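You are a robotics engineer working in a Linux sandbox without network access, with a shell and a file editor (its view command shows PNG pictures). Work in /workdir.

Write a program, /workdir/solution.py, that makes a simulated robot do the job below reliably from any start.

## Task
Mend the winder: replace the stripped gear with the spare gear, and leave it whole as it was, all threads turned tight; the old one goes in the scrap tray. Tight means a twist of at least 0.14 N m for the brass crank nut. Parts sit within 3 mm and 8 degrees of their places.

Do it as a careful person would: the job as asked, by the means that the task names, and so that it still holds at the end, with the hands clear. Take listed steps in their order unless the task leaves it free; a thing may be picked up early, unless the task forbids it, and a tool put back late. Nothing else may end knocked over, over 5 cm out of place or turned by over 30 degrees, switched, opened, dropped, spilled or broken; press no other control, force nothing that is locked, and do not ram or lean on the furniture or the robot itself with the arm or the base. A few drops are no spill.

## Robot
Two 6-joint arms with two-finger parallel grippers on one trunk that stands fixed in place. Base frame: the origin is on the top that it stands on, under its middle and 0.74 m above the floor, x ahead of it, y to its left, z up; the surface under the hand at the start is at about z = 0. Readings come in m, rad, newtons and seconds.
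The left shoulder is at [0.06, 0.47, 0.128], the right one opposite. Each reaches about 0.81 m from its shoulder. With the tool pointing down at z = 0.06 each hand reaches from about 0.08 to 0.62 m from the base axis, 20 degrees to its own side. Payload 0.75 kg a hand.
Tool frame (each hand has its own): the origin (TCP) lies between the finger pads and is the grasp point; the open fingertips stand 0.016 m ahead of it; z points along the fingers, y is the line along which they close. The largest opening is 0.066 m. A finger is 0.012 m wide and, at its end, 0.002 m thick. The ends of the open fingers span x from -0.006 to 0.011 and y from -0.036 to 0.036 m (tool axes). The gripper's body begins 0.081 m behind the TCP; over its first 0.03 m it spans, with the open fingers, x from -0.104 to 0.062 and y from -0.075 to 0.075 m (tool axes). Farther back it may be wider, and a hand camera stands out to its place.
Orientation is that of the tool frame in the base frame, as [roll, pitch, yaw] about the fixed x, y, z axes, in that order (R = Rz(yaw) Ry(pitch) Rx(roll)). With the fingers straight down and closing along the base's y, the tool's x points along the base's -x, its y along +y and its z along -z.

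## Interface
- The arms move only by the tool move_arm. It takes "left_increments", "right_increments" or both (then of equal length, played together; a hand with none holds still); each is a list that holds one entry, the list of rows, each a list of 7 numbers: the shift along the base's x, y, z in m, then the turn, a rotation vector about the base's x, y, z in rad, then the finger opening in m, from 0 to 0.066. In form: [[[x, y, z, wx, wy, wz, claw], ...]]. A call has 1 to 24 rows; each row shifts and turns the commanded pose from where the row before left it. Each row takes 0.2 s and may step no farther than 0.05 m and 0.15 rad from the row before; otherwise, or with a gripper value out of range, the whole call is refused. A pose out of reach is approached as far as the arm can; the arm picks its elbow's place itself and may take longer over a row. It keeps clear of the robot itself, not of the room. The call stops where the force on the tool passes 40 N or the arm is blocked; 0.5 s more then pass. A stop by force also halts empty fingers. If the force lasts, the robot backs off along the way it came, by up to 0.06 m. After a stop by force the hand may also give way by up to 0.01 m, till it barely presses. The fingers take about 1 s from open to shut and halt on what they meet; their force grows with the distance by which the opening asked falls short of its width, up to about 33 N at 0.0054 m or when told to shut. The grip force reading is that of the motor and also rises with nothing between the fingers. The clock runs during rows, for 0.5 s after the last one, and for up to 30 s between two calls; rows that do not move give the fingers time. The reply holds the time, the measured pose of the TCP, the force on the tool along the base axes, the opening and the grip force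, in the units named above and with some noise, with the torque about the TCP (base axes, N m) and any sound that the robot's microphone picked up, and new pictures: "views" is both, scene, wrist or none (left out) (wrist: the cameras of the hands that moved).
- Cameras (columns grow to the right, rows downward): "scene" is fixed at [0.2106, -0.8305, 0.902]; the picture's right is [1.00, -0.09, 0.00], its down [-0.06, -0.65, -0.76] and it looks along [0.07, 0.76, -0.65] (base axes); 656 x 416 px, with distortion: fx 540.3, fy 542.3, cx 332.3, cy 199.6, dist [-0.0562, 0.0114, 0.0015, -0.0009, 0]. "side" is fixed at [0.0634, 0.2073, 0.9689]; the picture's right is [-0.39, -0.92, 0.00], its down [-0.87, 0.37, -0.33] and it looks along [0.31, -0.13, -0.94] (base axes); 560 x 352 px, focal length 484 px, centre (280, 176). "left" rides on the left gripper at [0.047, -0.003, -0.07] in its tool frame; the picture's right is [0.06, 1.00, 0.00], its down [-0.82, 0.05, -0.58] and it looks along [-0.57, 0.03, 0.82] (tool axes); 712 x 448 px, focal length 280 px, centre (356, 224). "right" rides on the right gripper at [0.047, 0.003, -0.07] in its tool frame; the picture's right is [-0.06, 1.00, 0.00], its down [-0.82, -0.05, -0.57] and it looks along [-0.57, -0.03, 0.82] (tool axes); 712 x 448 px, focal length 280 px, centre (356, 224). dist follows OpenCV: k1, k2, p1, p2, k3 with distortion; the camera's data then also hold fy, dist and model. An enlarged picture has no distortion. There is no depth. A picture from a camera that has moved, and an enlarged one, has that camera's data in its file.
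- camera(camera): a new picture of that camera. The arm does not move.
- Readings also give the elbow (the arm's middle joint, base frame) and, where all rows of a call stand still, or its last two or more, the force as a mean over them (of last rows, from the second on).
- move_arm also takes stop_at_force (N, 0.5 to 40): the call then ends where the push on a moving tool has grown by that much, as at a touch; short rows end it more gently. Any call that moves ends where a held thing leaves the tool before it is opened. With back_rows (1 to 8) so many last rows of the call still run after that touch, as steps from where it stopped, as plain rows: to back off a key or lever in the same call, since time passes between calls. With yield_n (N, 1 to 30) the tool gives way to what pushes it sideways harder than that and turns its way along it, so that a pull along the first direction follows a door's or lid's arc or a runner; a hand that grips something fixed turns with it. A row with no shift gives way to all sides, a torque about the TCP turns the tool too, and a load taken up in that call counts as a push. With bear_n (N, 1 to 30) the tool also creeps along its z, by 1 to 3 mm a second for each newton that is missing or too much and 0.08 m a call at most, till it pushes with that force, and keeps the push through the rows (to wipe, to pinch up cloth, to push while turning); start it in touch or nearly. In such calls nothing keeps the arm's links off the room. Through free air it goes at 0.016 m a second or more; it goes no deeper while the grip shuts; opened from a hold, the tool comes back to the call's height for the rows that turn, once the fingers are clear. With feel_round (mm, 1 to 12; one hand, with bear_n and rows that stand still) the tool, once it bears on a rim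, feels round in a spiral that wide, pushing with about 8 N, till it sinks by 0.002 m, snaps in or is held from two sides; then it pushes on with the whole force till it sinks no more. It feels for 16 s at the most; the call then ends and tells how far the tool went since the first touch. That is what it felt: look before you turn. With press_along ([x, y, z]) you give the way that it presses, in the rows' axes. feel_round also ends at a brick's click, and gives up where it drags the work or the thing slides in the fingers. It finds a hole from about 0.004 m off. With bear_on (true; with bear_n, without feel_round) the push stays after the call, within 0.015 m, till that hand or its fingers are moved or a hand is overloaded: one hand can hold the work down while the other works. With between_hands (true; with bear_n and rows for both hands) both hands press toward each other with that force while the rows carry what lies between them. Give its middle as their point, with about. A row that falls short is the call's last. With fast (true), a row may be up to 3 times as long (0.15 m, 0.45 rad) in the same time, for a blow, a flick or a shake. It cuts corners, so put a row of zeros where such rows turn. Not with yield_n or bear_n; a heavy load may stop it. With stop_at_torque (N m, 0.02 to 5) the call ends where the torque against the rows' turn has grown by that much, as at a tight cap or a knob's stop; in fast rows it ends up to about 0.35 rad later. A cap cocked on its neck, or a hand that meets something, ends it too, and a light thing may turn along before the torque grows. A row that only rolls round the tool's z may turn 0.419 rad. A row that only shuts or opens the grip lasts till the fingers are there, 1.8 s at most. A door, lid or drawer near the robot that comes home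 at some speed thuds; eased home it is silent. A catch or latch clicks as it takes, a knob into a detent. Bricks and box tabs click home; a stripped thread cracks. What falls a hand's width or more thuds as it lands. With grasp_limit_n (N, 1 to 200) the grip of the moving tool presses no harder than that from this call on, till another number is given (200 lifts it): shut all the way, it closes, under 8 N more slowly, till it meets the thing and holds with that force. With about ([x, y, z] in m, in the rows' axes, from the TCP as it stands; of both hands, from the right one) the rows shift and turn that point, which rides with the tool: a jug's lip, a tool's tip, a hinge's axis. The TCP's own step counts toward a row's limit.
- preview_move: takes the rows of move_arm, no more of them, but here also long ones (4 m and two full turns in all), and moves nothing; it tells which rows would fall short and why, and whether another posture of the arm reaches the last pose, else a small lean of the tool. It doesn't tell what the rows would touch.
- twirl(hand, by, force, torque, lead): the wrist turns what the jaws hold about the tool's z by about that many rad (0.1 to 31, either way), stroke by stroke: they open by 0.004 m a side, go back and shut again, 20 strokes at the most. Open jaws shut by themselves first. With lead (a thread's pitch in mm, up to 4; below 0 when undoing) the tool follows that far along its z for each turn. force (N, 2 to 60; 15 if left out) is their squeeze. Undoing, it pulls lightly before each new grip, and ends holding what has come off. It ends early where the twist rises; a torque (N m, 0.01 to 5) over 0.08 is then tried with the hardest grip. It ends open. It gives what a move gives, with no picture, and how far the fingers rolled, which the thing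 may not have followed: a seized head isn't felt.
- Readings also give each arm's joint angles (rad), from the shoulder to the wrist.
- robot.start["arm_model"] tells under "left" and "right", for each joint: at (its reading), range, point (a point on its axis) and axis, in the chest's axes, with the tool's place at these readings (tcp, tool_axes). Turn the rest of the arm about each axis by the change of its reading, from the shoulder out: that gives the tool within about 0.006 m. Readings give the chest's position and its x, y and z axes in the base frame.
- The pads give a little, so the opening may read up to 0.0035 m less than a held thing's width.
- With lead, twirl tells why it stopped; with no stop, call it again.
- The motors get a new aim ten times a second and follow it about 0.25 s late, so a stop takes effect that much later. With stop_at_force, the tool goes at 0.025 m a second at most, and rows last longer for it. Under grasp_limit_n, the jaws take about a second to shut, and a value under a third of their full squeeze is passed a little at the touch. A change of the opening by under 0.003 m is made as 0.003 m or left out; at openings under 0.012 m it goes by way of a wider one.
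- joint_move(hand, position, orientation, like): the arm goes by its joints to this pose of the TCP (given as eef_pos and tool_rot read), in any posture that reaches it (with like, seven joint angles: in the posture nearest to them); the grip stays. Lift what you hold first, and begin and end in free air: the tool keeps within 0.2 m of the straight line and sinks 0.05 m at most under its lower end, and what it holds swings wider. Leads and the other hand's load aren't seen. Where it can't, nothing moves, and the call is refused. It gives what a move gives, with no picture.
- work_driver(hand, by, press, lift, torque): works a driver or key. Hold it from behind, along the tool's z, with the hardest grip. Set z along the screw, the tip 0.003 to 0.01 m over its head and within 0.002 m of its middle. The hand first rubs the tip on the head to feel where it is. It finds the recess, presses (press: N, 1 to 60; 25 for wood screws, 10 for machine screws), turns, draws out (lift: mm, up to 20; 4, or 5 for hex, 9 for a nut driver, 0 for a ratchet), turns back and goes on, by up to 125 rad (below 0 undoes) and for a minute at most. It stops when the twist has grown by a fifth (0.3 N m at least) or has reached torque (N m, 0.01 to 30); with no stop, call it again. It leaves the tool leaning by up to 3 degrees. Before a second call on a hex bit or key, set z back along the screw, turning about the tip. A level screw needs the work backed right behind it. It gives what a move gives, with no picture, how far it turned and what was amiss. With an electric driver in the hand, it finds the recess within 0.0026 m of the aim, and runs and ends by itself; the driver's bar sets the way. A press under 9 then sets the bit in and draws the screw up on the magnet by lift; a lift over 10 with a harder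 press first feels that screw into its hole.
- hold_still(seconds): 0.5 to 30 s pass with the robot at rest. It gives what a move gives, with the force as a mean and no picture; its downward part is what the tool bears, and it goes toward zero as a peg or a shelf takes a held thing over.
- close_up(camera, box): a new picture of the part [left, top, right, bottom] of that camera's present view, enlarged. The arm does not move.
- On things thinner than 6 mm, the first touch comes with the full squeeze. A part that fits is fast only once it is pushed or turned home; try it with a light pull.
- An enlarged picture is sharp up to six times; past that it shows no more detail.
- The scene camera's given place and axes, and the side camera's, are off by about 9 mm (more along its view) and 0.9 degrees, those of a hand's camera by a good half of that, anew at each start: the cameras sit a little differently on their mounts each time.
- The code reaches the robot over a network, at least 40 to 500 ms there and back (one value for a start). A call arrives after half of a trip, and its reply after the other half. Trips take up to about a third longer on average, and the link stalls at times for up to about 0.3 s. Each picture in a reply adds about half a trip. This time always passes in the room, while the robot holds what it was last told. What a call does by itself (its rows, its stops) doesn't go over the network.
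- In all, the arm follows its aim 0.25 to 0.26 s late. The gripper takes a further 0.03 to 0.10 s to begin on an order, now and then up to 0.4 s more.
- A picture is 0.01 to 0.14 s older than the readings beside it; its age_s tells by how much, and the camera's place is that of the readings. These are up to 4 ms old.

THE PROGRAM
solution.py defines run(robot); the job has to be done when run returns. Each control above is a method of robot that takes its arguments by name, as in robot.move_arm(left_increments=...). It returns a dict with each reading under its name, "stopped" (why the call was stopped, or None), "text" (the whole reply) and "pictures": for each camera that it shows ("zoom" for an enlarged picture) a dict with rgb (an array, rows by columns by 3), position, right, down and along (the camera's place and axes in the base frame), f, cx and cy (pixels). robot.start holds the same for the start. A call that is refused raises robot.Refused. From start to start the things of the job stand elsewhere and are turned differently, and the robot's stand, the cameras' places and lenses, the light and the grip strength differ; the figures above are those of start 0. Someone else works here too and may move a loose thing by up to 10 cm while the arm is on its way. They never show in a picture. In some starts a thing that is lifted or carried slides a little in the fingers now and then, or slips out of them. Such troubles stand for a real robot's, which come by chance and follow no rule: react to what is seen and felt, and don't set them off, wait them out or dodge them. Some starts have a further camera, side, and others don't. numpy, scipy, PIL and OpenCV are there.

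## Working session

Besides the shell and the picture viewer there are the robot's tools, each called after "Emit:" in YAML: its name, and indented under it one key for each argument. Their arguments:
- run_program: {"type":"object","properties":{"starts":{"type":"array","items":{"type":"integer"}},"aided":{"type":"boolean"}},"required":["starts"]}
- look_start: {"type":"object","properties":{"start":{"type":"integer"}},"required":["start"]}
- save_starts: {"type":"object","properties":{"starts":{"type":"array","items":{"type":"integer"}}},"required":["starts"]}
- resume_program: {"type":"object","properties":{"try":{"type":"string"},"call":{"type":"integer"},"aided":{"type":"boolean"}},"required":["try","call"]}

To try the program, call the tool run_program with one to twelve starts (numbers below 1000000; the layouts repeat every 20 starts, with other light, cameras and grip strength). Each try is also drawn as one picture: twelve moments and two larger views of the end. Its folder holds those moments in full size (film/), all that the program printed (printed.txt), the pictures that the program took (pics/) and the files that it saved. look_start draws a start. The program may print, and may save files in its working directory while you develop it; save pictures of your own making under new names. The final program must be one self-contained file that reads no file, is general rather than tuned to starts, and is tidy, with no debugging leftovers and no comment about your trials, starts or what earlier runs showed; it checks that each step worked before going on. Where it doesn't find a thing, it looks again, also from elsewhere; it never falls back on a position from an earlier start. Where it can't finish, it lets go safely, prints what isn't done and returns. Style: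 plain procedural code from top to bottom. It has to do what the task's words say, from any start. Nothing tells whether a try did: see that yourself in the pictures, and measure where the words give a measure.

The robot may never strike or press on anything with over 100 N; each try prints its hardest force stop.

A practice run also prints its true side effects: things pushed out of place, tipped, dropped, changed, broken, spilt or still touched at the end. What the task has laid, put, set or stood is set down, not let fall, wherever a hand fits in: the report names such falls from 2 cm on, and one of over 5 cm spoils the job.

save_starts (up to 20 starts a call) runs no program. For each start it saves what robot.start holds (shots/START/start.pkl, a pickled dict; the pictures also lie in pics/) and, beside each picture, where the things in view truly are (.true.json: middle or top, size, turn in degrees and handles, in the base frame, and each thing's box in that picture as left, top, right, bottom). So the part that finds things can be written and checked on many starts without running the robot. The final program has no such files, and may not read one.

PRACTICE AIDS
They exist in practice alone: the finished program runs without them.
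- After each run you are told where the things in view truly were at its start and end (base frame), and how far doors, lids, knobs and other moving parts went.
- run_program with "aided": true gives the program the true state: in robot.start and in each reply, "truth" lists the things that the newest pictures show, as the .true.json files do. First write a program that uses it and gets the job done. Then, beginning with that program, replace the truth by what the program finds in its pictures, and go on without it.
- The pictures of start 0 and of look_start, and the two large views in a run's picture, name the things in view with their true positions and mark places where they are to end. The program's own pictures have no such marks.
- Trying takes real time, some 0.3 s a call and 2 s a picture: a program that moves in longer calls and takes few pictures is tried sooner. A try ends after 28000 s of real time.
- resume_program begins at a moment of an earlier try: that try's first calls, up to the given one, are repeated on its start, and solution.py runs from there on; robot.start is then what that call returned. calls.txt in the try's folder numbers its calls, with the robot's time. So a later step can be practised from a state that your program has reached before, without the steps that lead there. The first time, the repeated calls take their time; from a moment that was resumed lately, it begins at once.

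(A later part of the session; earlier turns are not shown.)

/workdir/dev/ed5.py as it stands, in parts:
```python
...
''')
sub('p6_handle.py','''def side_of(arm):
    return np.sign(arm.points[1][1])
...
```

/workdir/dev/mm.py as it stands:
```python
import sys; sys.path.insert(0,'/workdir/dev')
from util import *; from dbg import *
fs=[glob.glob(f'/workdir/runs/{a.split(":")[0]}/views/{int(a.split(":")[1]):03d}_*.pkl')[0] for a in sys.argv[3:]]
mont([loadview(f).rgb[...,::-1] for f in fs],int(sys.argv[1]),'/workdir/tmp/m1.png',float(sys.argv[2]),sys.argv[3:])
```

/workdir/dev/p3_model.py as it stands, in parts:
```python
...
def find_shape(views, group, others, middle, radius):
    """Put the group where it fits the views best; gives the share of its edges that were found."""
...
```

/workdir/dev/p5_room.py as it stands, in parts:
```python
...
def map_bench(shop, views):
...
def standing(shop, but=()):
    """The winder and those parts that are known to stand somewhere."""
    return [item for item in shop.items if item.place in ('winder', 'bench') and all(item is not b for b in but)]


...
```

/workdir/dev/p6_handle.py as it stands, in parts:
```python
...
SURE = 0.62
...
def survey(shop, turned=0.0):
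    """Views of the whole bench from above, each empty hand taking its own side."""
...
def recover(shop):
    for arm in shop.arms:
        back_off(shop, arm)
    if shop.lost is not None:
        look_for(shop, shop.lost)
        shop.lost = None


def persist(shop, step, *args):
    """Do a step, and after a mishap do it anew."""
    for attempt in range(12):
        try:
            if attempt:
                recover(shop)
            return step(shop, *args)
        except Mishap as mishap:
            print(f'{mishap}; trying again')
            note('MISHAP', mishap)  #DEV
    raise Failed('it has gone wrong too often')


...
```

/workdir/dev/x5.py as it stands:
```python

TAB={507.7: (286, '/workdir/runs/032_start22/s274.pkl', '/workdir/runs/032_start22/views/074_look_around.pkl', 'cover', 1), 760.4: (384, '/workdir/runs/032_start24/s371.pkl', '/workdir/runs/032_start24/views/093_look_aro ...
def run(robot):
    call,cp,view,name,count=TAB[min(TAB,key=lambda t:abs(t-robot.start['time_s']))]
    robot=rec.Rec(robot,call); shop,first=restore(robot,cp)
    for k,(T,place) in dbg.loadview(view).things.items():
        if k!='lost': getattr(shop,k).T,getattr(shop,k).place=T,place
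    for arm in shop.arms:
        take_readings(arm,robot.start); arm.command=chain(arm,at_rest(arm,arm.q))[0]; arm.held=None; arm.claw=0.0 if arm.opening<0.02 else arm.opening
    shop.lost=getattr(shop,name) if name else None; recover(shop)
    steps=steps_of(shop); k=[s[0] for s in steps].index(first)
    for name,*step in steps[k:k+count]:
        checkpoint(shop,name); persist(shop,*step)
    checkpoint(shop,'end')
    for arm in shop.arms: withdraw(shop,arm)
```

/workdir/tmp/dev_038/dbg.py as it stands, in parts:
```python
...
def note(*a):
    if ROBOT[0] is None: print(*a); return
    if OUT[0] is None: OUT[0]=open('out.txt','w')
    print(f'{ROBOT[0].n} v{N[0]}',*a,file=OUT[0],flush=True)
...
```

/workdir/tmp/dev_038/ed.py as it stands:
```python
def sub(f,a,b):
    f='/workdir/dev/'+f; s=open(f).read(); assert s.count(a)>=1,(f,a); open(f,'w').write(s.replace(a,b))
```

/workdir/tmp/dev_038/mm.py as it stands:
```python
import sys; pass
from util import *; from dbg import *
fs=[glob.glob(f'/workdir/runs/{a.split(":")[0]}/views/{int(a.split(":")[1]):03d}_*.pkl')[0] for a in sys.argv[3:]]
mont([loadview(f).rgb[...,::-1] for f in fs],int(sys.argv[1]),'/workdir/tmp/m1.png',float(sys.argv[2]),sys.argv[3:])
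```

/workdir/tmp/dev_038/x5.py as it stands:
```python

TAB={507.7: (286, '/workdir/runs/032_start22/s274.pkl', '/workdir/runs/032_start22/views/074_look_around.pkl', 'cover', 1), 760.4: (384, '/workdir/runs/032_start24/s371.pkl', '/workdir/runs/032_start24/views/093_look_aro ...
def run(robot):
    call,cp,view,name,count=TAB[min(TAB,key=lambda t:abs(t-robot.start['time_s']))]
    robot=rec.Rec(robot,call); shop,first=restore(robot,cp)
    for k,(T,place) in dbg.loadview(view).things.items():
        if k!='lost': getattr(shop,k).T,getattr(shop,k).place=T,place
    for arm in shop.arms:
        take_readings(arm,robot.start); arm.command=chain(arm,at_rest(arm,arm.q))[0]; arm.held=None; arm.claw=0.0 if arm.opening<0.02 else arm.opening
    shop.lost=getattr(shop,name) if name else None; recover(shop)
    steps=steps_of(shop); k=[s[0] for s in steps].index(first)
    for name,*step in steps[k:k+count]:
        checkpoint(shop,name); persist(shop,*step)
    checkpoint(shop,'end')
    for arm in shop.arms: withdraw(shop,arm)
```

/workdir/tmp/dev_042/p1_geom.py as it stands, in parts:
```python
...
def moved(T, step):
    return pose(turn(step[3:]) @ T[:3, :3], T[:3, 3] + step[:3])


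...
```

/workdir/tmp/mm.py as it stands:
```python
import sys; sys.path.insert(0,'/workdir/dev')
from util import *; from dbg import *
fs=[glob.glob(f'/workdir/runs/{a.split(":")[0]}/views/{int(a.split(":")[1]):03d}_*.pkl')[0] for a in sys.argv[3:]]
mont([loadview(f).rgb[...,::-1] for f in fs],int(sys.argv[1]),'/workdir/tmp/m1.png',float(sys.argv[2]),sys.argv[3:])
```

```bash
cd /workdir; awk '$1>=520 && $1<=760' runs/044_start66/out.txt | grep -v "  dip\| free \|apart\|settled\| place \|poses\|fits" | cut -c1-170 | sed -n 1,200p | awk '$1>=608'; cd dev; python3 mm.py 4 0.55 044_start66:10 044_start66:146 044_start66:149 044_start66:183 044_start66:185 044_start66:187 044_start66:220 044_start66:222 044_start66:224 044_start66:226 044_start66:228 044_start66:236
```

```text
608 v176 FOUND cone bench [487.4 178.2 37.7 | 72.1 -56.3 -30.8] in base [-144.0 30.3 37.7 | 72.1 -56.3 100.4]
611 v177 sight winder 0.8 True [369.6 89.5 0.0 | 0.0 -0.0 -131.3] d [-0.2 -0.2 0.0 | -0.0 0.0 -0.1]
612 v178 shank pinion [(0.8, np.float64(2.2)), (0.73, np.float64(0.4)), (0.79, np.float64(3.7))]
612 v178 grasp left cone 12.4 [-0.2 -0.1 57.0 | 180.0 -40.1 -150.0] [447.1 139.0 47.2 | 176.9 40.0 -138.2]
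616 v180 sight cone 0.48 True [487.7 178.1 37.1 | 71.3 -56.1 -30.3] d [0.2 -0.1 -0.6 | -0.3 0.3 -0.2]
620 v180 width cone 31.0
622 v182 in fingers cone 0.36 [1.1 0.2 0.6 | 0.1 -0.1 -0.8]
622 v182 hold cone [-36.8 -0.3 44.8 | -157.3 33.8 -143.0]
623 v182 lifted cone [0.5 0.4 18.9 | 0.2 -0.1 -0.2] 31.0
628 v184 check_hold cone 0.5 0.96 True [-0.4 -0.2 -0.0 | 0.3 0.2 0.6]
629 v184 set_down cone [350.0 415.0 5.0 | 0.0 0.0 -30.0] 2.7
631 v184  stands -0.1
633 v184 PRINT the cone lay askew in the fingers; trying again
633 v184 MISHAP the cone lay askew in the fingers
637 v185 sight winder 0.83 True [371.1 89.2 0.0 | 0.0 -0.0 -132.0] d [1.4 -0.4 0.0 | -0.0 0.0 -0.8]
638 v186 shank pinion [(0.8, np.float64(0.1)), (0.8, np.float64(-0.5)), (0.75, np.float64(2.7))]
638 v186 grasp left cone 0.1 [0.0 1.5 63.0 | 180.0 0.0 -90.0] [350.2 416.7 68.0 | -180.0 0.0 -119.9]
642 v188 sight cone 0.9 True [349.4 415.8 5.0 | 0.0 -0.0 -29.9] d [-0.1 0.4 0.0 | -0.0 -0.0 0.0]
647 v188 width cone 30.1
649 v190 in fingers cone 0.6 [-0.7 0.1 0.0 | -0.0 0.0 -0.0]
649 v190 hold cone [1.3 -0.1 62.2 | 179.9 0.1 -90.2]
650 v190 lifted cone [-1.2 0.2 20.8 | 0.0 -0.2 -0.1] 30.1
654 v192 check_hold cone 0.6 0.76 True [0.1 -0.1 -0.5 | 0.2 0.3 0.0]
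654 v192 sight winder 0.83 True [371.0 89.1 0.0 | 0.0 -0.0 -132.0] d [-0.1 -0.1 0.0 | 0.0 -0.0 0.0]
657 v192  entry [0.0 0.2 16.0 | 0.4 0.0 0.0]
662 v192  in [-0.1 2.1 0.6 | -1.6 0.7 -0.6]
663 v192  pressed [-0.1 3.2 0.6 | -1.8 0.8 -0.6]
665 v194 check_hold cone 0.13 0.75 True [2.7 -0.1 -0.0 | 0.2 2.6 -0.0]
665 v194 seated? cone [-0.1 0.5 0.7 | -4.4 0.6 -0.6]
669 v196 sight winder 0.83 True [370.4 90.0 0.0 | 0.0 -0.0 -131.8] d [-0.6 0.7 -0.0 | 0.0 -0.0 0.2]
669 v196 sight cone 0.92 True [400.0 122.1 52.2 | -0.0 -0.0 -130.2] d [0.1 -0.1 -0.0 | -0.0 0.0 0.0]
669 v196 after cone [-0.2 0.3 -0.0 | -0.0 0.0 -0.6]
669 v196 == fit the crank sim 1580 wall 3159
672 v197 sight winder 0.84 True [371.1 89.1 0.0 | 0.0 -0.0 -132.0] d [0.0 -0.3 -0.0 | 0.0 0.0 -0.1]
673 v198 shank large gear [(0.88, np.float64(0.4)), (0.57, np.float64(-15.9)), (0.85, np.float64(4.6))]
673 v198 grasp left crank 0.1 [1.5 0.0 3.2 | 180.0 0.0 180.0] [110.4 172.8 3.2 | 180.0 0.0 89.8]
677 v200 sight crank 0.97 True [110.3 174.8 0.0 | -0.0 0.0 -89.4] d [-0.1 0.5 0.0 | 0.0 0.0 0.8]
682 v200 width crank 25.9
684 v202 in fingers crank 0.89 [-0.3 -0.6 0.0 | -0.0 -0.0 -0.1]
684 v202 hold crank [1.3 0.2 3.4 | 179.9 -0.2 180.0]
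685 v202 DROP crank [111.2 -251.6 20.6 | -0.0 0.0 42.5] base [371.2 89.1 0.0 | 0.0 -0.0 -132.0]
686 v202 PRINT the crank has left the fingers; trying again
686 v202 MISHAP the crank has left the fingers
695 v205 look_for crank 0 [110.2 173.6 21.2 | 0.0 -0.2 -89.5]
695 v205   upright [(0.14, '[338.3 50.5 49.2 | -1.7 -1.7 -133.2]'), (0.82, '[109.7 175.0 2.5 | -0.0 0.0 -89.0]')]
704 v211 FOUND crank bench [109.9 174.8 -0.0 | 0.0 0.0 -89.2] in base [111.0 -251.6 -0.0 | 0.0 0.0 42.8]
707 v212 sight winder 0.87 True [371.2 89.0 0.0 | 0.0 -0.0 -132.0] d [0.1 -0.1 -0.0 | -0.0 0.0 -0.0]
708 v213 shank large gear [(0.78, np.float64(0.0)), (0.53, np.float64(-10.4)), (0.87, np.float64(3.5))]
708 v213 grasp left crank 3.4 [38.0 0.4 23.0 | -180.0 0.0 -172.5] [110.9 136.9 23.0 | 180.0 -0.0 98.3]
712 v215 sight crank 0.96 True [110.0 175.0 -0.0 | 0.0 0.0 -89.2] d [0.0 0.2 0.0 | 0.0 -0.0 0.0]
715 v215 width crank 16.6
717 v217 in fingers crank 0.95 [-0.4 -0.0 -0.0 | -0.0 0.0 -0.3]
717 v217 hold crank [38.1 5.0 23.0 | -179.9 0.0 -172.1]
718 v217 lifted crank [-0.5 0.9 19.4 | -0.1 0.1 0.0] 16.6
723 v219 check_hold crank 0.14 0.97 True [-13.9 -3.4 24.1 | 2.4 -24.3 -2.8]
723 v219 PRINT the crank has swung in the fingers; trying again
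723 v219 MISHAP the crank has swung in the fingers
728 v221 check_hold crank 0.97 0.97 True [0.2 -0.0 -0.2 | 0.3 0.3 0.3]
729 v221 set_down crank [335.0 400.0 5.0 | 0.0 0.0 -30.0] 2.7
732 v221  stands -4.3
734 v221 PRINT the crank lay askew in the fingers; trying again
734 v221 MISHAP the crank lay askew in the fingers
739 v222 sight winder 0.87 True [371.0 89.1 0.0 | 0.0 -0.0 -132.0] d [-0.2 0.1 -0.0 | 0.0 0.0 0.0]
740 v223 shank large gear [(0.88, np.float64(-3.3)), (0.81, np.float64(-5.0)), (0.52, np.float64(10.7))]
740 v223 grasp left crank 0.1 [1.5 0.0 3.2 | 180.0 0.0 180.0] [333.4 399.2 8.2 | 180.0 0.0 149.9]
745 v225 sight crank 0.92 True [332.3 399.5 -0.0 | -0.0 0.0 -30.3] d [0.3 -0.4 -5.0 | -0.0 0.0 -0.2]
748 v225 ODD {'stopped': 'stopped in row 4 (left hand): the force on the tool passed its limit at 47 N (the readings are from after the stop); the commanded pose is now t
748 v225 PRINT the left arm was stopped: stopped in row 4 (left hand): the force on the tool passed its limit at 47 N (the readings are from after the stop); the commande
748 v225 MISHAP the left arm was stopped: stopped in row 4 (left hand): the force on the tool passed its limit at 47 N (the readings are from after the stop); the command
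753 v226 sight winder 0.83 True [371.0 89.0 0.0 | -0.0 -0.0 -131.9] d [-0.1 -0.1 -0.0 | 0.0 0.0 0.0]
754 v227 shank large gear [(0.87, np.float64(-0.2)), (0.62, np.float64(-8.1)), (0.83, np.float64(3.3))]
754 v227 grasp left crank 3.4 [37.9 0.8 23.0 | -180.0 0.0 -165.0] [365.4 381.1 23.0 | -180.0 -0.0 164.7]
759 v229 sight crank 0.97 True [333.0 399.9 0.0 | 0.0 0.0 -30.6] d [0.7 0.3 0.0 | 0.0 -0.0 -0.3]
```

View /workdir/tmp/m1.png

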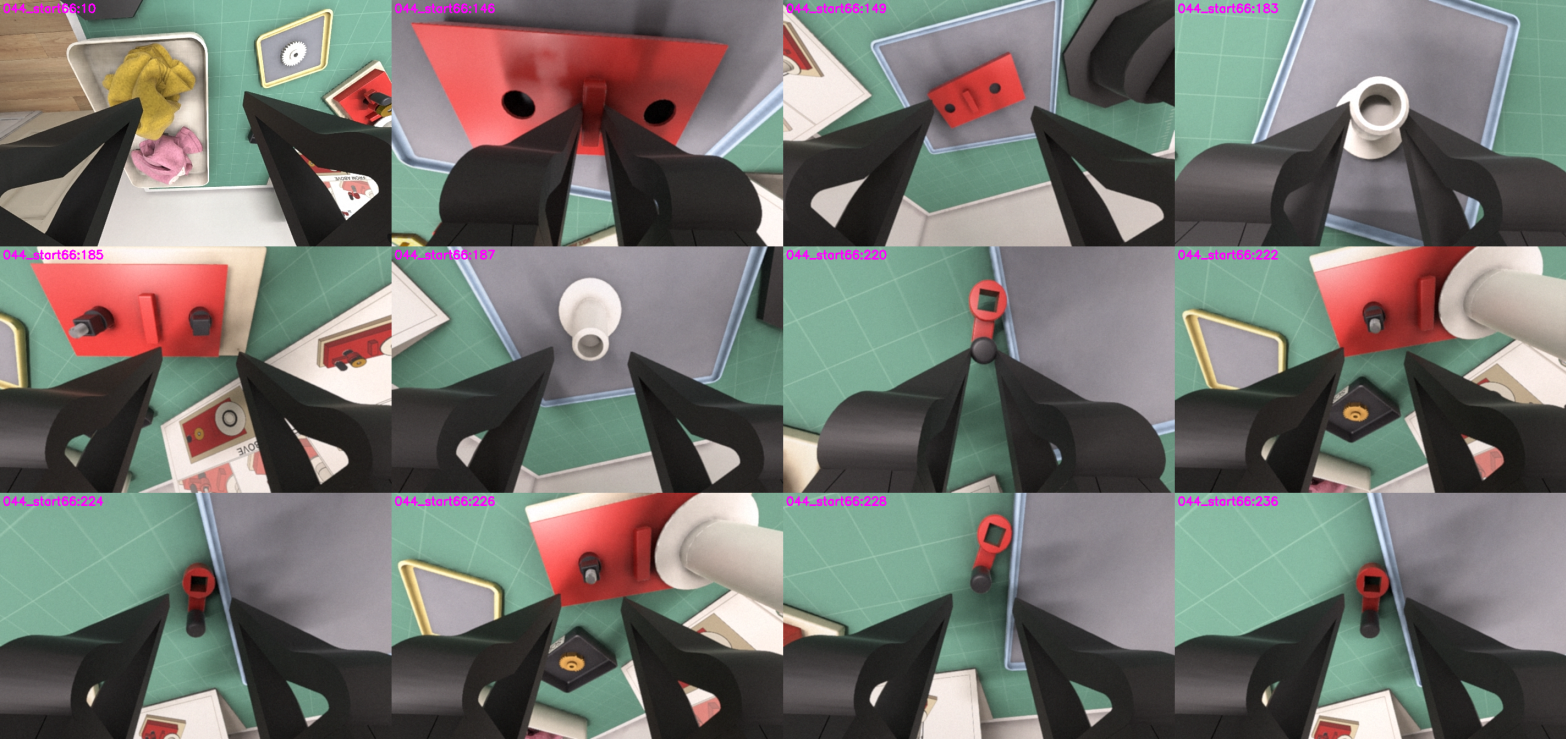

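```bash
cd /workdir/dev; cat > ed7.py <<'EOF'
from ed import sub
sub('p6_handle.py','''def persist(shop, step, *args):
    """Do a step, and after a mishap do it anew."""
    for attempt in range(12):
        try:
            if attempt:
                recover(shop)
''','''def map_anew(shop):
    """Map the bench again, as the blue tray or some other thing may have been moved."""
    views, was = survey(shop), shop.tray.T
    if find_shape(views, [shop.tray], standing(shop), (0.3, 0.0), 0.5) < SURE:
        shop.tray.T = was
    note('map anew', mm(was), mm(shop.tray.T))  #DEV
    map_bench(shop, views)


def persist(shop, step, *args):
    """Do a step, and after a mishap do it anew."""
    for attempt in range(13):
        try:
            if attempt:
                recover(shop)
            if attempt in (3, 6, 9) and all(arm.held is None for arm in shop.arms):
                map_anew(shop)
''')
EOF
PYTHONPATH=. python3 ed7.py; cat mkres.py; cat rec.py; ls ../runs/044_start66/*.pkl; sed -n 730,737p ../runs/044_start66/calls.txt
```

```text
"""mkres.py RUN:call:item:steps ... -> x5.py (resume just after a drop)"""
import sys,glob,re,rec
tab={}
for a in sys.argv[1:]:
    run,call,item,steps=a.split(':'); call=int(call); L=rec.load(run)
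    t=[r for n,_,_,r in L if n==call][0]['time_s']
    cp=max([f for f in glob.glob(f'/workdir/runs/{run}/s[0-9]*.pkl') if int(re.search(r's(\d+)\.pkl',f).group(1))<=call],key=lambda f:int(re.search(r's(\d+)\.pkl',f).group(1)))
    v=[int(l.split()[1][1:]) for l in open(f'/workdir/runs/{run}/out.txt') if l.split() and l.split()[0].isdigit() and int(l.split()[0])<=call][-1]
    tab[t]=(call,cp,glob.glob(f'/workdir/runs/{run}/views/{v+1:03d}_*')[0],item,int(steps))
open('x5.py','w').write(f'''
TAB={tab!r}
def run(robot):
    call,cp,view,name,count=TAB[min(TAB,key=lambda t:abs(t-robot.start['time_s']))]
    robot=rec.Rec(robot,call); shop,first=restore(robot,cp)
    for k,(T,place) in dbg.loadview(view).things.items():
        if k!='lost': getattr(shop,k).T,getattr(shop,k).place=T,place
    for arm in shop.arms:
        take_readings(arm,robot.start); arm.command=chain(arm,at_rest(arm,arm.q))[0]; arm.held=None; arm.claw=0.0 if arm.opening<0.02 else arm.opening
    shop.lost=getattr(shop,name) if name else None; recover(shop)
    steps=steps_of(shop); k=[s[0] for s in steps].index(first)
    for name,*step in steps[k:k+count]:
        checkpoint(shop,name); persist(shop,*step)
    checkpoint(shop,'end')
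    for arm in shop.arms: withdraw(shop,arm)
''')
print(tab)
import pickle, numpy as np, os, dbg
class Rec:
    """wraps robot; logs every call and reply (without rgb) to log.pkl"""
    def __init__(s, robot, n=0):
        s._r=robot; s.start=robot.start; s.Refused=robot.Refused; s.n=n; s.t=robot.start.get('time_s',0)
        s._f=open('log.pkl','wb'); s._dump('start',{},robot.start); dbg.ROBOT[0]=s
    def _dump(s,name,kw,r):
        d=dict(r); s.t=r.get('time_s',s.t)
        d['pictures']={c:{k:v for k,v in p.items() if k!='rgb'} for c,p in (r.get('pictures') or {}).items()}
        pickle.dump((s.n,name,kw,d),s._f); s._f.flush()
        odd={k:v for k,v in d.items() if not k.startswith(('left','right','chest')) and k not in('text','time_s','pictures','arm_model','stops so far','wall') and v}
        if odd and name!='start': dbg.note('ODD',odd)
    def __getattr__(s,name):
        f=getattr(s._r,name)
        def g(**kw):
            s.n+=1
            t=dbg.time.time(); r=f(**kw); r['wall']=dbg.time.time()-t; s._dump(name,kw,r); return r
        return g
def load(run):
    import glob
    out=[]
    with open(glob.glob(f'/workdir/runs/{run}*/log.pkl')[0],'rb') as f:
        while True:
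            try: out.append(pickle.load(f))
            except EOFError: break
    return out
../runs/044_start66/log.pkl
../runs/044_start66/s165.pkl
../runs/044_start66/s191.pkl
../runs/044_start66/s215.pkl
../runs/044_start66/s25.pkl
../runs/044_start66/s263.pkl
../runs/044_start66/s456.pkl
../runs/044_start66/s507.pkl
../runs/044_start66/s571.pkl
../runs/044_start66/s669.pkl
../runs/044_start66/stat.pkl
730 1738.0 s move_arm
731 1739.9 s move_arm
732 1741.9 s move_arm
733 1744.1 s move_arm
734 1746.7 s move_arm
735 1749.2 s move_arm
736 1750.6 s move_arm
737 1754.0 s move_arm
```

```bash
cd /workdir/dev; python3 mkres.py 044_start66:734::2; python3 build.py dev x5.py
```

```text
{1746.7: (734, '/workdir/runs/044_start66/s669.pkl', '/workdir/runs/044_start66/views/222_measure_shank.pkl', '', 2)}
1940 lines
```

Emit:
resume_program:
  try: "044_start66"
  call: 734

```text
start 66: the program crashed; ended at 2406 s after 340 calls; force stops 7, the hardest at 56 N; side effects: none; picture: runs/045_start66/film.png
truly, at the start (base frame, m): wool winder base middle [0.37, 0.087, 0.05], turned -131.0 degrees; large black gear middle [0.336, 0.05, 0.042], turned -131.0 degrees; spare gear middle [0.239, -0.129, 0.013], turned -72.0 degrees; red gear cover middle [0.36, 0.077, 0.033], turned -131.0 degrees; white winding cone middle [0.399, 0.12, 0.097], turned -131.0 degrees; red crank middle [0.326, 0.038, 0.071], turned -131.0 degrees; brass crank nut middle [0.337, 0.05, 0.076], turned -131.0 degrees; winder scrap top [0.425, -0.115, 0.004], turned -99.0 degrees; scrap tray middle [0.425, -0.115, 0.013], turned -99.0 degrees; yellow spares tray middle [0.239, -0.129, 0.007], turned -72.0 degrees; wool winder leaflet middle [0.61, 0.13, 0.133],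 turned -90.0 degrees; blue tray middle [0.326, 0.433, 0.007], turned -104.0 degrees; yellow corner tile middle [0.01, 0.11, 0.012], turned -91.0 degrees; red point tile middle [0.01, 0.31, 0.012], turned 131.0 degrees; yellow t-shirt middle [0.3, -0.429, 0.04], its own corners (two of the hem, then the upper outer ends) [[0.287, -0.46, 0.012], [0.297, -0.402, 0.007], [0.271, -0.344, 0.006], [0.354, -0.48, 0.006]], the middle of its top edge [0.304, -0.387, 0.051], 17% lying open; cream sewing basket middle [0.402, -0.422, 0.028], turned -90.0 degrees
truly, at the end (base frame, m): wool winder base middle [0.371, 0.086, 0.05], turned -132.0 degrees; large black gear middle [0.338, 0.048, 0.042], turned -132.0 degrees; spare gear middle [0.376, 0.092, 0.024], turned -24.0 degrees; red gear cover middle [0.361, 0.075, 0.033], turned -132.0 degrees; white winding cone middle [0.4, 0.119, 0.097], turned 161.0 degrees; red crank middle [0.348, 0.389, 0.019], turned -30.0 degrees; brass crank nut middle [0.169, 0.037, 0.007], turned -110.0 degrees; stripped gear middle [0.425, -0.115, 0.012], turned -140.0 degrees; winder scrap top [0.425, -0.115, 0.004], turned -99.0 degrees; blue tray middle [0.405, 0.533, 0.007], turned -98.0 degrees; yellow t-shirt middle [0.3, -0.429, 0.04], its own corners (two of the hem, then the upper outer ends) [[0.287, -0.46, 0.012], [0.297, -0.402, 0.007], [0.271, -0.344, 0.006], [0.354, -0.48, 0.006]], the middle of its top edge [0.304, -0.387, 0.051], 17% lying open; cream sewing basket middle [0.402, -0.422, 0.028], turned -90.0 degrees; red point tile middle [0.01, 0.31, 0.012], turned 131.0 degrees; pink t-shirt middle [0.503, -0.425, 0.037], its own corners (two of the hem, then the upper outer ends) [[0.459, -0.425, 0.006], [0.504, -0.438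, 0.006], [0.554, -0.502, 0.006], [0.496, -0.322, 0.009]], the middle of its top edge [0.553, -0.396, 0.007], 20% lying open; wool winder leaflet middle [0.61, 0.13, 0.133], turned -90.0 degrees; yellow spares tray middle [0.239, -0.129, 0.007], turned -72.0 degrees
the left arm was stopped: stopped in row 4 (left hand): the force on the tool passed its limit at 54 N (the readings are from after the stop); the commanded pose is now the measured one; trying again
the crank lay askew in the fingers; trying again
the left arm was stopped: stopped in row 4 (left hand): the force on the tool passed its limit at 53 N (the readings are from after the stop); the commanded pose is now the measured one; trying again
the crank lay askew in the fingers; trying again
the left arm was stopped: stopped in row 4 (left hand): the force on the tool passed its limit at 54 N (the readings are from after the stop); the commanded pose is now the measured one; trying again
the crank lay askew in the fingers; trying again
the left arm was stopped: stopped in row 7 (left hand): the force on the tool passed its limit at 46 N (the readings are from after the stop); the commanded pose is now the measured one; trying again
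the crank lay askew in the fingers; trying again
the left arm was stopped: stopped in row 4 (left hand): the force on the tool passed its limit at 52 N (the readings are from after the stop); the commanded pose is now the measured one; trying again
the crank lay askew in the fingers; trying again
the left arm was stopped: stopped in row 7 (left hand): the force on the tool passed its limit at 44 N (the readings are from after the stop); the commanded pose is now the measured one; trying again
the crank lay askew in the fingers; trying again
the left arm was stopped: stopped in row 4 (left hand): the force on the tool passed its limit at 56 N (the readings are from after the stop); the commanded pose is now the measured one; trying again
Traceback (most recent call last):
  File "solution.py", line 1938, in run
    checkpoint(shop,name); persist(shop,*step)
                           ~~~~~~~^^^^^^^^^^^^
  File "solution.py", line 1713, in persist
    raise Failed('it has gone wrong too often')
<run_path>.Failed: it has gone wrong too often
```

```bash
cd /workdir; cp tmp/final_043.py solution.py; grep "anew\|MISHAP\| grasp \|set_down" runs/045_start66/out.txt | cut -c1-150 | head -30; ls runs/045_start66 runs/045_start66/views | head -50 | tr '\n' ' '
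```

```text
740 v2 grasp left crank 0.1 [1.5 0.0 3.2 | 180.0 0.0 180.0] [333.4 399.2 8.2 | 180.0 0.0 149.9]
748 v4 MISHAP the left arm was stopped: stopped in row 4 (left hand): the force on the tool passed its limit at 54 N (the readings are from after the 
754 v6 grasp left crank 3.4 [37.9 0.8 23.0 | -180.0 0.0 -165.0] [365.5 381.2 23.0 | -180.0 -0.0 164.7]
773 v12 set_down crank [335.0 400.0 5.0 | 0.0 0.0 -30.0] 3.4
777 v12 MISHAP the crank lay askew in the fingers
783 v14 grasp left crank 0.1 [1.5 0.0 3.2 | 180.0 0.0 180.0] [336.6 399.7 8.2 | 180.0 0.0 149.9]
791 v16 MISHAP the left arm was stopped: stopped in row 4 (left hand): the force on the tool passed its limit at 53 N (the readings are from after the
819 v26 map anew [325.9 436.2 0.0 | -0.0 -0.0 76.2] [325.9 436.2 0.0 | -0.0 -0.0 76.2]
824 v28 grasp left crank 3.4 [37.9 0.8 23.0 | -180.0 0.0 -165.0] [368.1 381.8 23.0 | -180.0 -0.0 165.1]
841 v34 set_down crank [335.0 400.0 5.0 | 0.0 0.0 -30.0] 3.6
846 v34 MISHAP the crank lay askew in the fingers
852 v36 grasp left crank 0.1 [1.5 0.0 3.2 | 180.0 0.0 180.0] [335.5 399.5 8.2 | 180.0 0.0 149.9]
860 v38 MISHAP the left arm was stopped: stopped in row 4 (left hand): the force on the tool passed its limit at 54 N (the readings are from after the
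866 v40 grasp left crank 3.4 [37.9 0.8 23.0 | -180.0 0.0 -165.0] [366.7 381.6 23.0 | -180.0 -0.0 165.1]
882 v46 set_down crank [335.0 400.0 5.0 | 0.0 0.0 -30.0] 2.5
886 v46 MISHAP the crank lay askew in the fingers
914 v56 map anew [325.9 436.2 0.0 | -0.0 -0.0 76.2] [325.9 436.2 0.0 | -0.0 -0.0 76.2]
919 v58 grasp left crank 0.1 [1.5 0.0 3.2 | 180.0 0.0 180.0] [335.5 399.9 8.2 | 180.0 0.0 149.9]
926 v60 MISHAP the left arm was stopped: stopped in row 7 (left hand): the force on the tool passed its limit at 46 N (the readings are from after the
932 v62 grasp left crank 3.4 [37.9 0.8 23.0 | -180.0 0.0 -165.0] [366.6 382.0 23.0 | -180.0 -0.0 165.1]
948 v68 set_down crank [335.0 400.0 5.0 | 0.0 0.0 -30.0] 2.7
952 v68 MISHAP the crank lay askew in the fingers
958 v70 grasp left crank 0.0 [1.5 0.0 3.2 | 180.0 0.0 180.0] [337.3 398.4 8.2 | 180.0 0.0 150.0]
966 v72 MISHAP the left arm was stopped: stopped in row 4 (left hand): the force on the tool passed its limit at 52 N (the readings are from after the
993 v82 map anew [325.9 436.2 0.0 | -0.0 -0.0 76.2] [325.9 436.2 0.0 | -0.0 -0.0 76.2]
998 v84 grasp left crank 3.4 [37.9 0.8 23.0 | -180.0 0.0 -165.0] [368.9 380.9 23.0 | -180.0 -0.0 165.2]
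1015 v90 set_down crank [335.0 400.0 5.0 | 0.0 0.0 -30.0] 2.5
1020 v90 MISHAP the crank lay askew in the fingers
1026 v92 grasp left crank 0.1 [1.5 0.0 3.2 | 180.0 0.0 180.0] [336.2 399.7 8.2 | 180.0 0.0 150.2]
1033 v94 MISHAP the left arm was stopped: stopped in row 7 (left hand): the force on the tool passed its limit at 44 N (the readings are from after th
runs/045_start66: calls.txt film film.png log.pkl out.txt pics printed.txt s735.pkl solution.py stat.pkl views  runs/045_start66/views: 001_measure_shank.pkl 002_measure_shankZ.pkl 003_approach.pkl 004_approachZ.pkl 005_measure_shank.pkl 006_measure_shankZ.pkl 007_approach.pkl 008_approachZ.pkl 009_pick_up.pkl 010_pick_upZ.pkl 011_check_hold.pkl 012_check_holdZ.pkl 013_measure_shank.pkl 014_measure_shankZ.pkl 015_approach.pkl 016_approachZ.pkl 017_survey.pkl 018_survey.pkl 019_survey.pkl 020_survey.pkl 021_survey.pkl 022_survey.pkl 023_survey.pkl 024_survey.pkl 025_survey.pkl 026_survey.pkl 027_measure_shank.pkl 028_measure_shankZ.pkl 029_approach.pkl 030_approachZ.pkl 031_pick_up.pkl 032_pick_upZ.pkl 033_check_hold.pkl 034_check_holdZ.pkl 035_measure_shank.pkl 036_measure_shankZ.pkl 
```

```bash
cd /workdir/dev; ls; wc -l p*.py
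```

```text
W18.pkl
__pycache__
an1.py
an10.py
an11.py
an12.py
an13.py
an14.py
an15.py
an16.py
an17.py
an18.py
an19.py
an2.py
an20.py
an21.py
an22.py
an23.py
an24.py
an25.py
an26.py
an27.py
an28.py
an29.py
an3.py
an30.py
an31.py
an32.py
an33.py
an34.py
an35.py
an36.py
an37.py
an38.py
an39.py
an4.py
an40.py
an41.py
an42.py
an44.py
an45.py
an46.py
an47.py
an48.py
an49.py
an5.py
an50.py
an6.py
an7.py
an8.py
an9.py
build.py
c1.py
c2.py
calls.py
dbg.py
e1.py
e2.py
ed.py
ed1.py
ed2.py
ed3.py
ed4.py
ed5.py
ed6.py
ed7.py
f1.py
f2.py
f3.py
f4.py
g1.py
g2.py
g3.py
g4.py
g5.py
g6.py
grid.py
kin.py
lg.sh
lint.py
mkres.py
mm.py
ov.py
p1_geom.py
p2_arm.py
p3_model.py
p3_old.py
p4_parts.py
p5_room.py
p6_handle.py
p7_job.py
rec.py
shapes0.py
shapes1.py
util.py
vw.py
x1.py
x2.py
x3.py
x4.py
x5.py
x6.py
x7.py
x8.py
x9.py
xlib.py
xp.py
   327 p1_geom.py
   315 p2_arm.py
   249 p3_model.py
   138 p3_old.py
    73 p4_parts.py
   199 p5_room.py
   573 p6_handle.py
   193 p7_job.py
  2067 total
```

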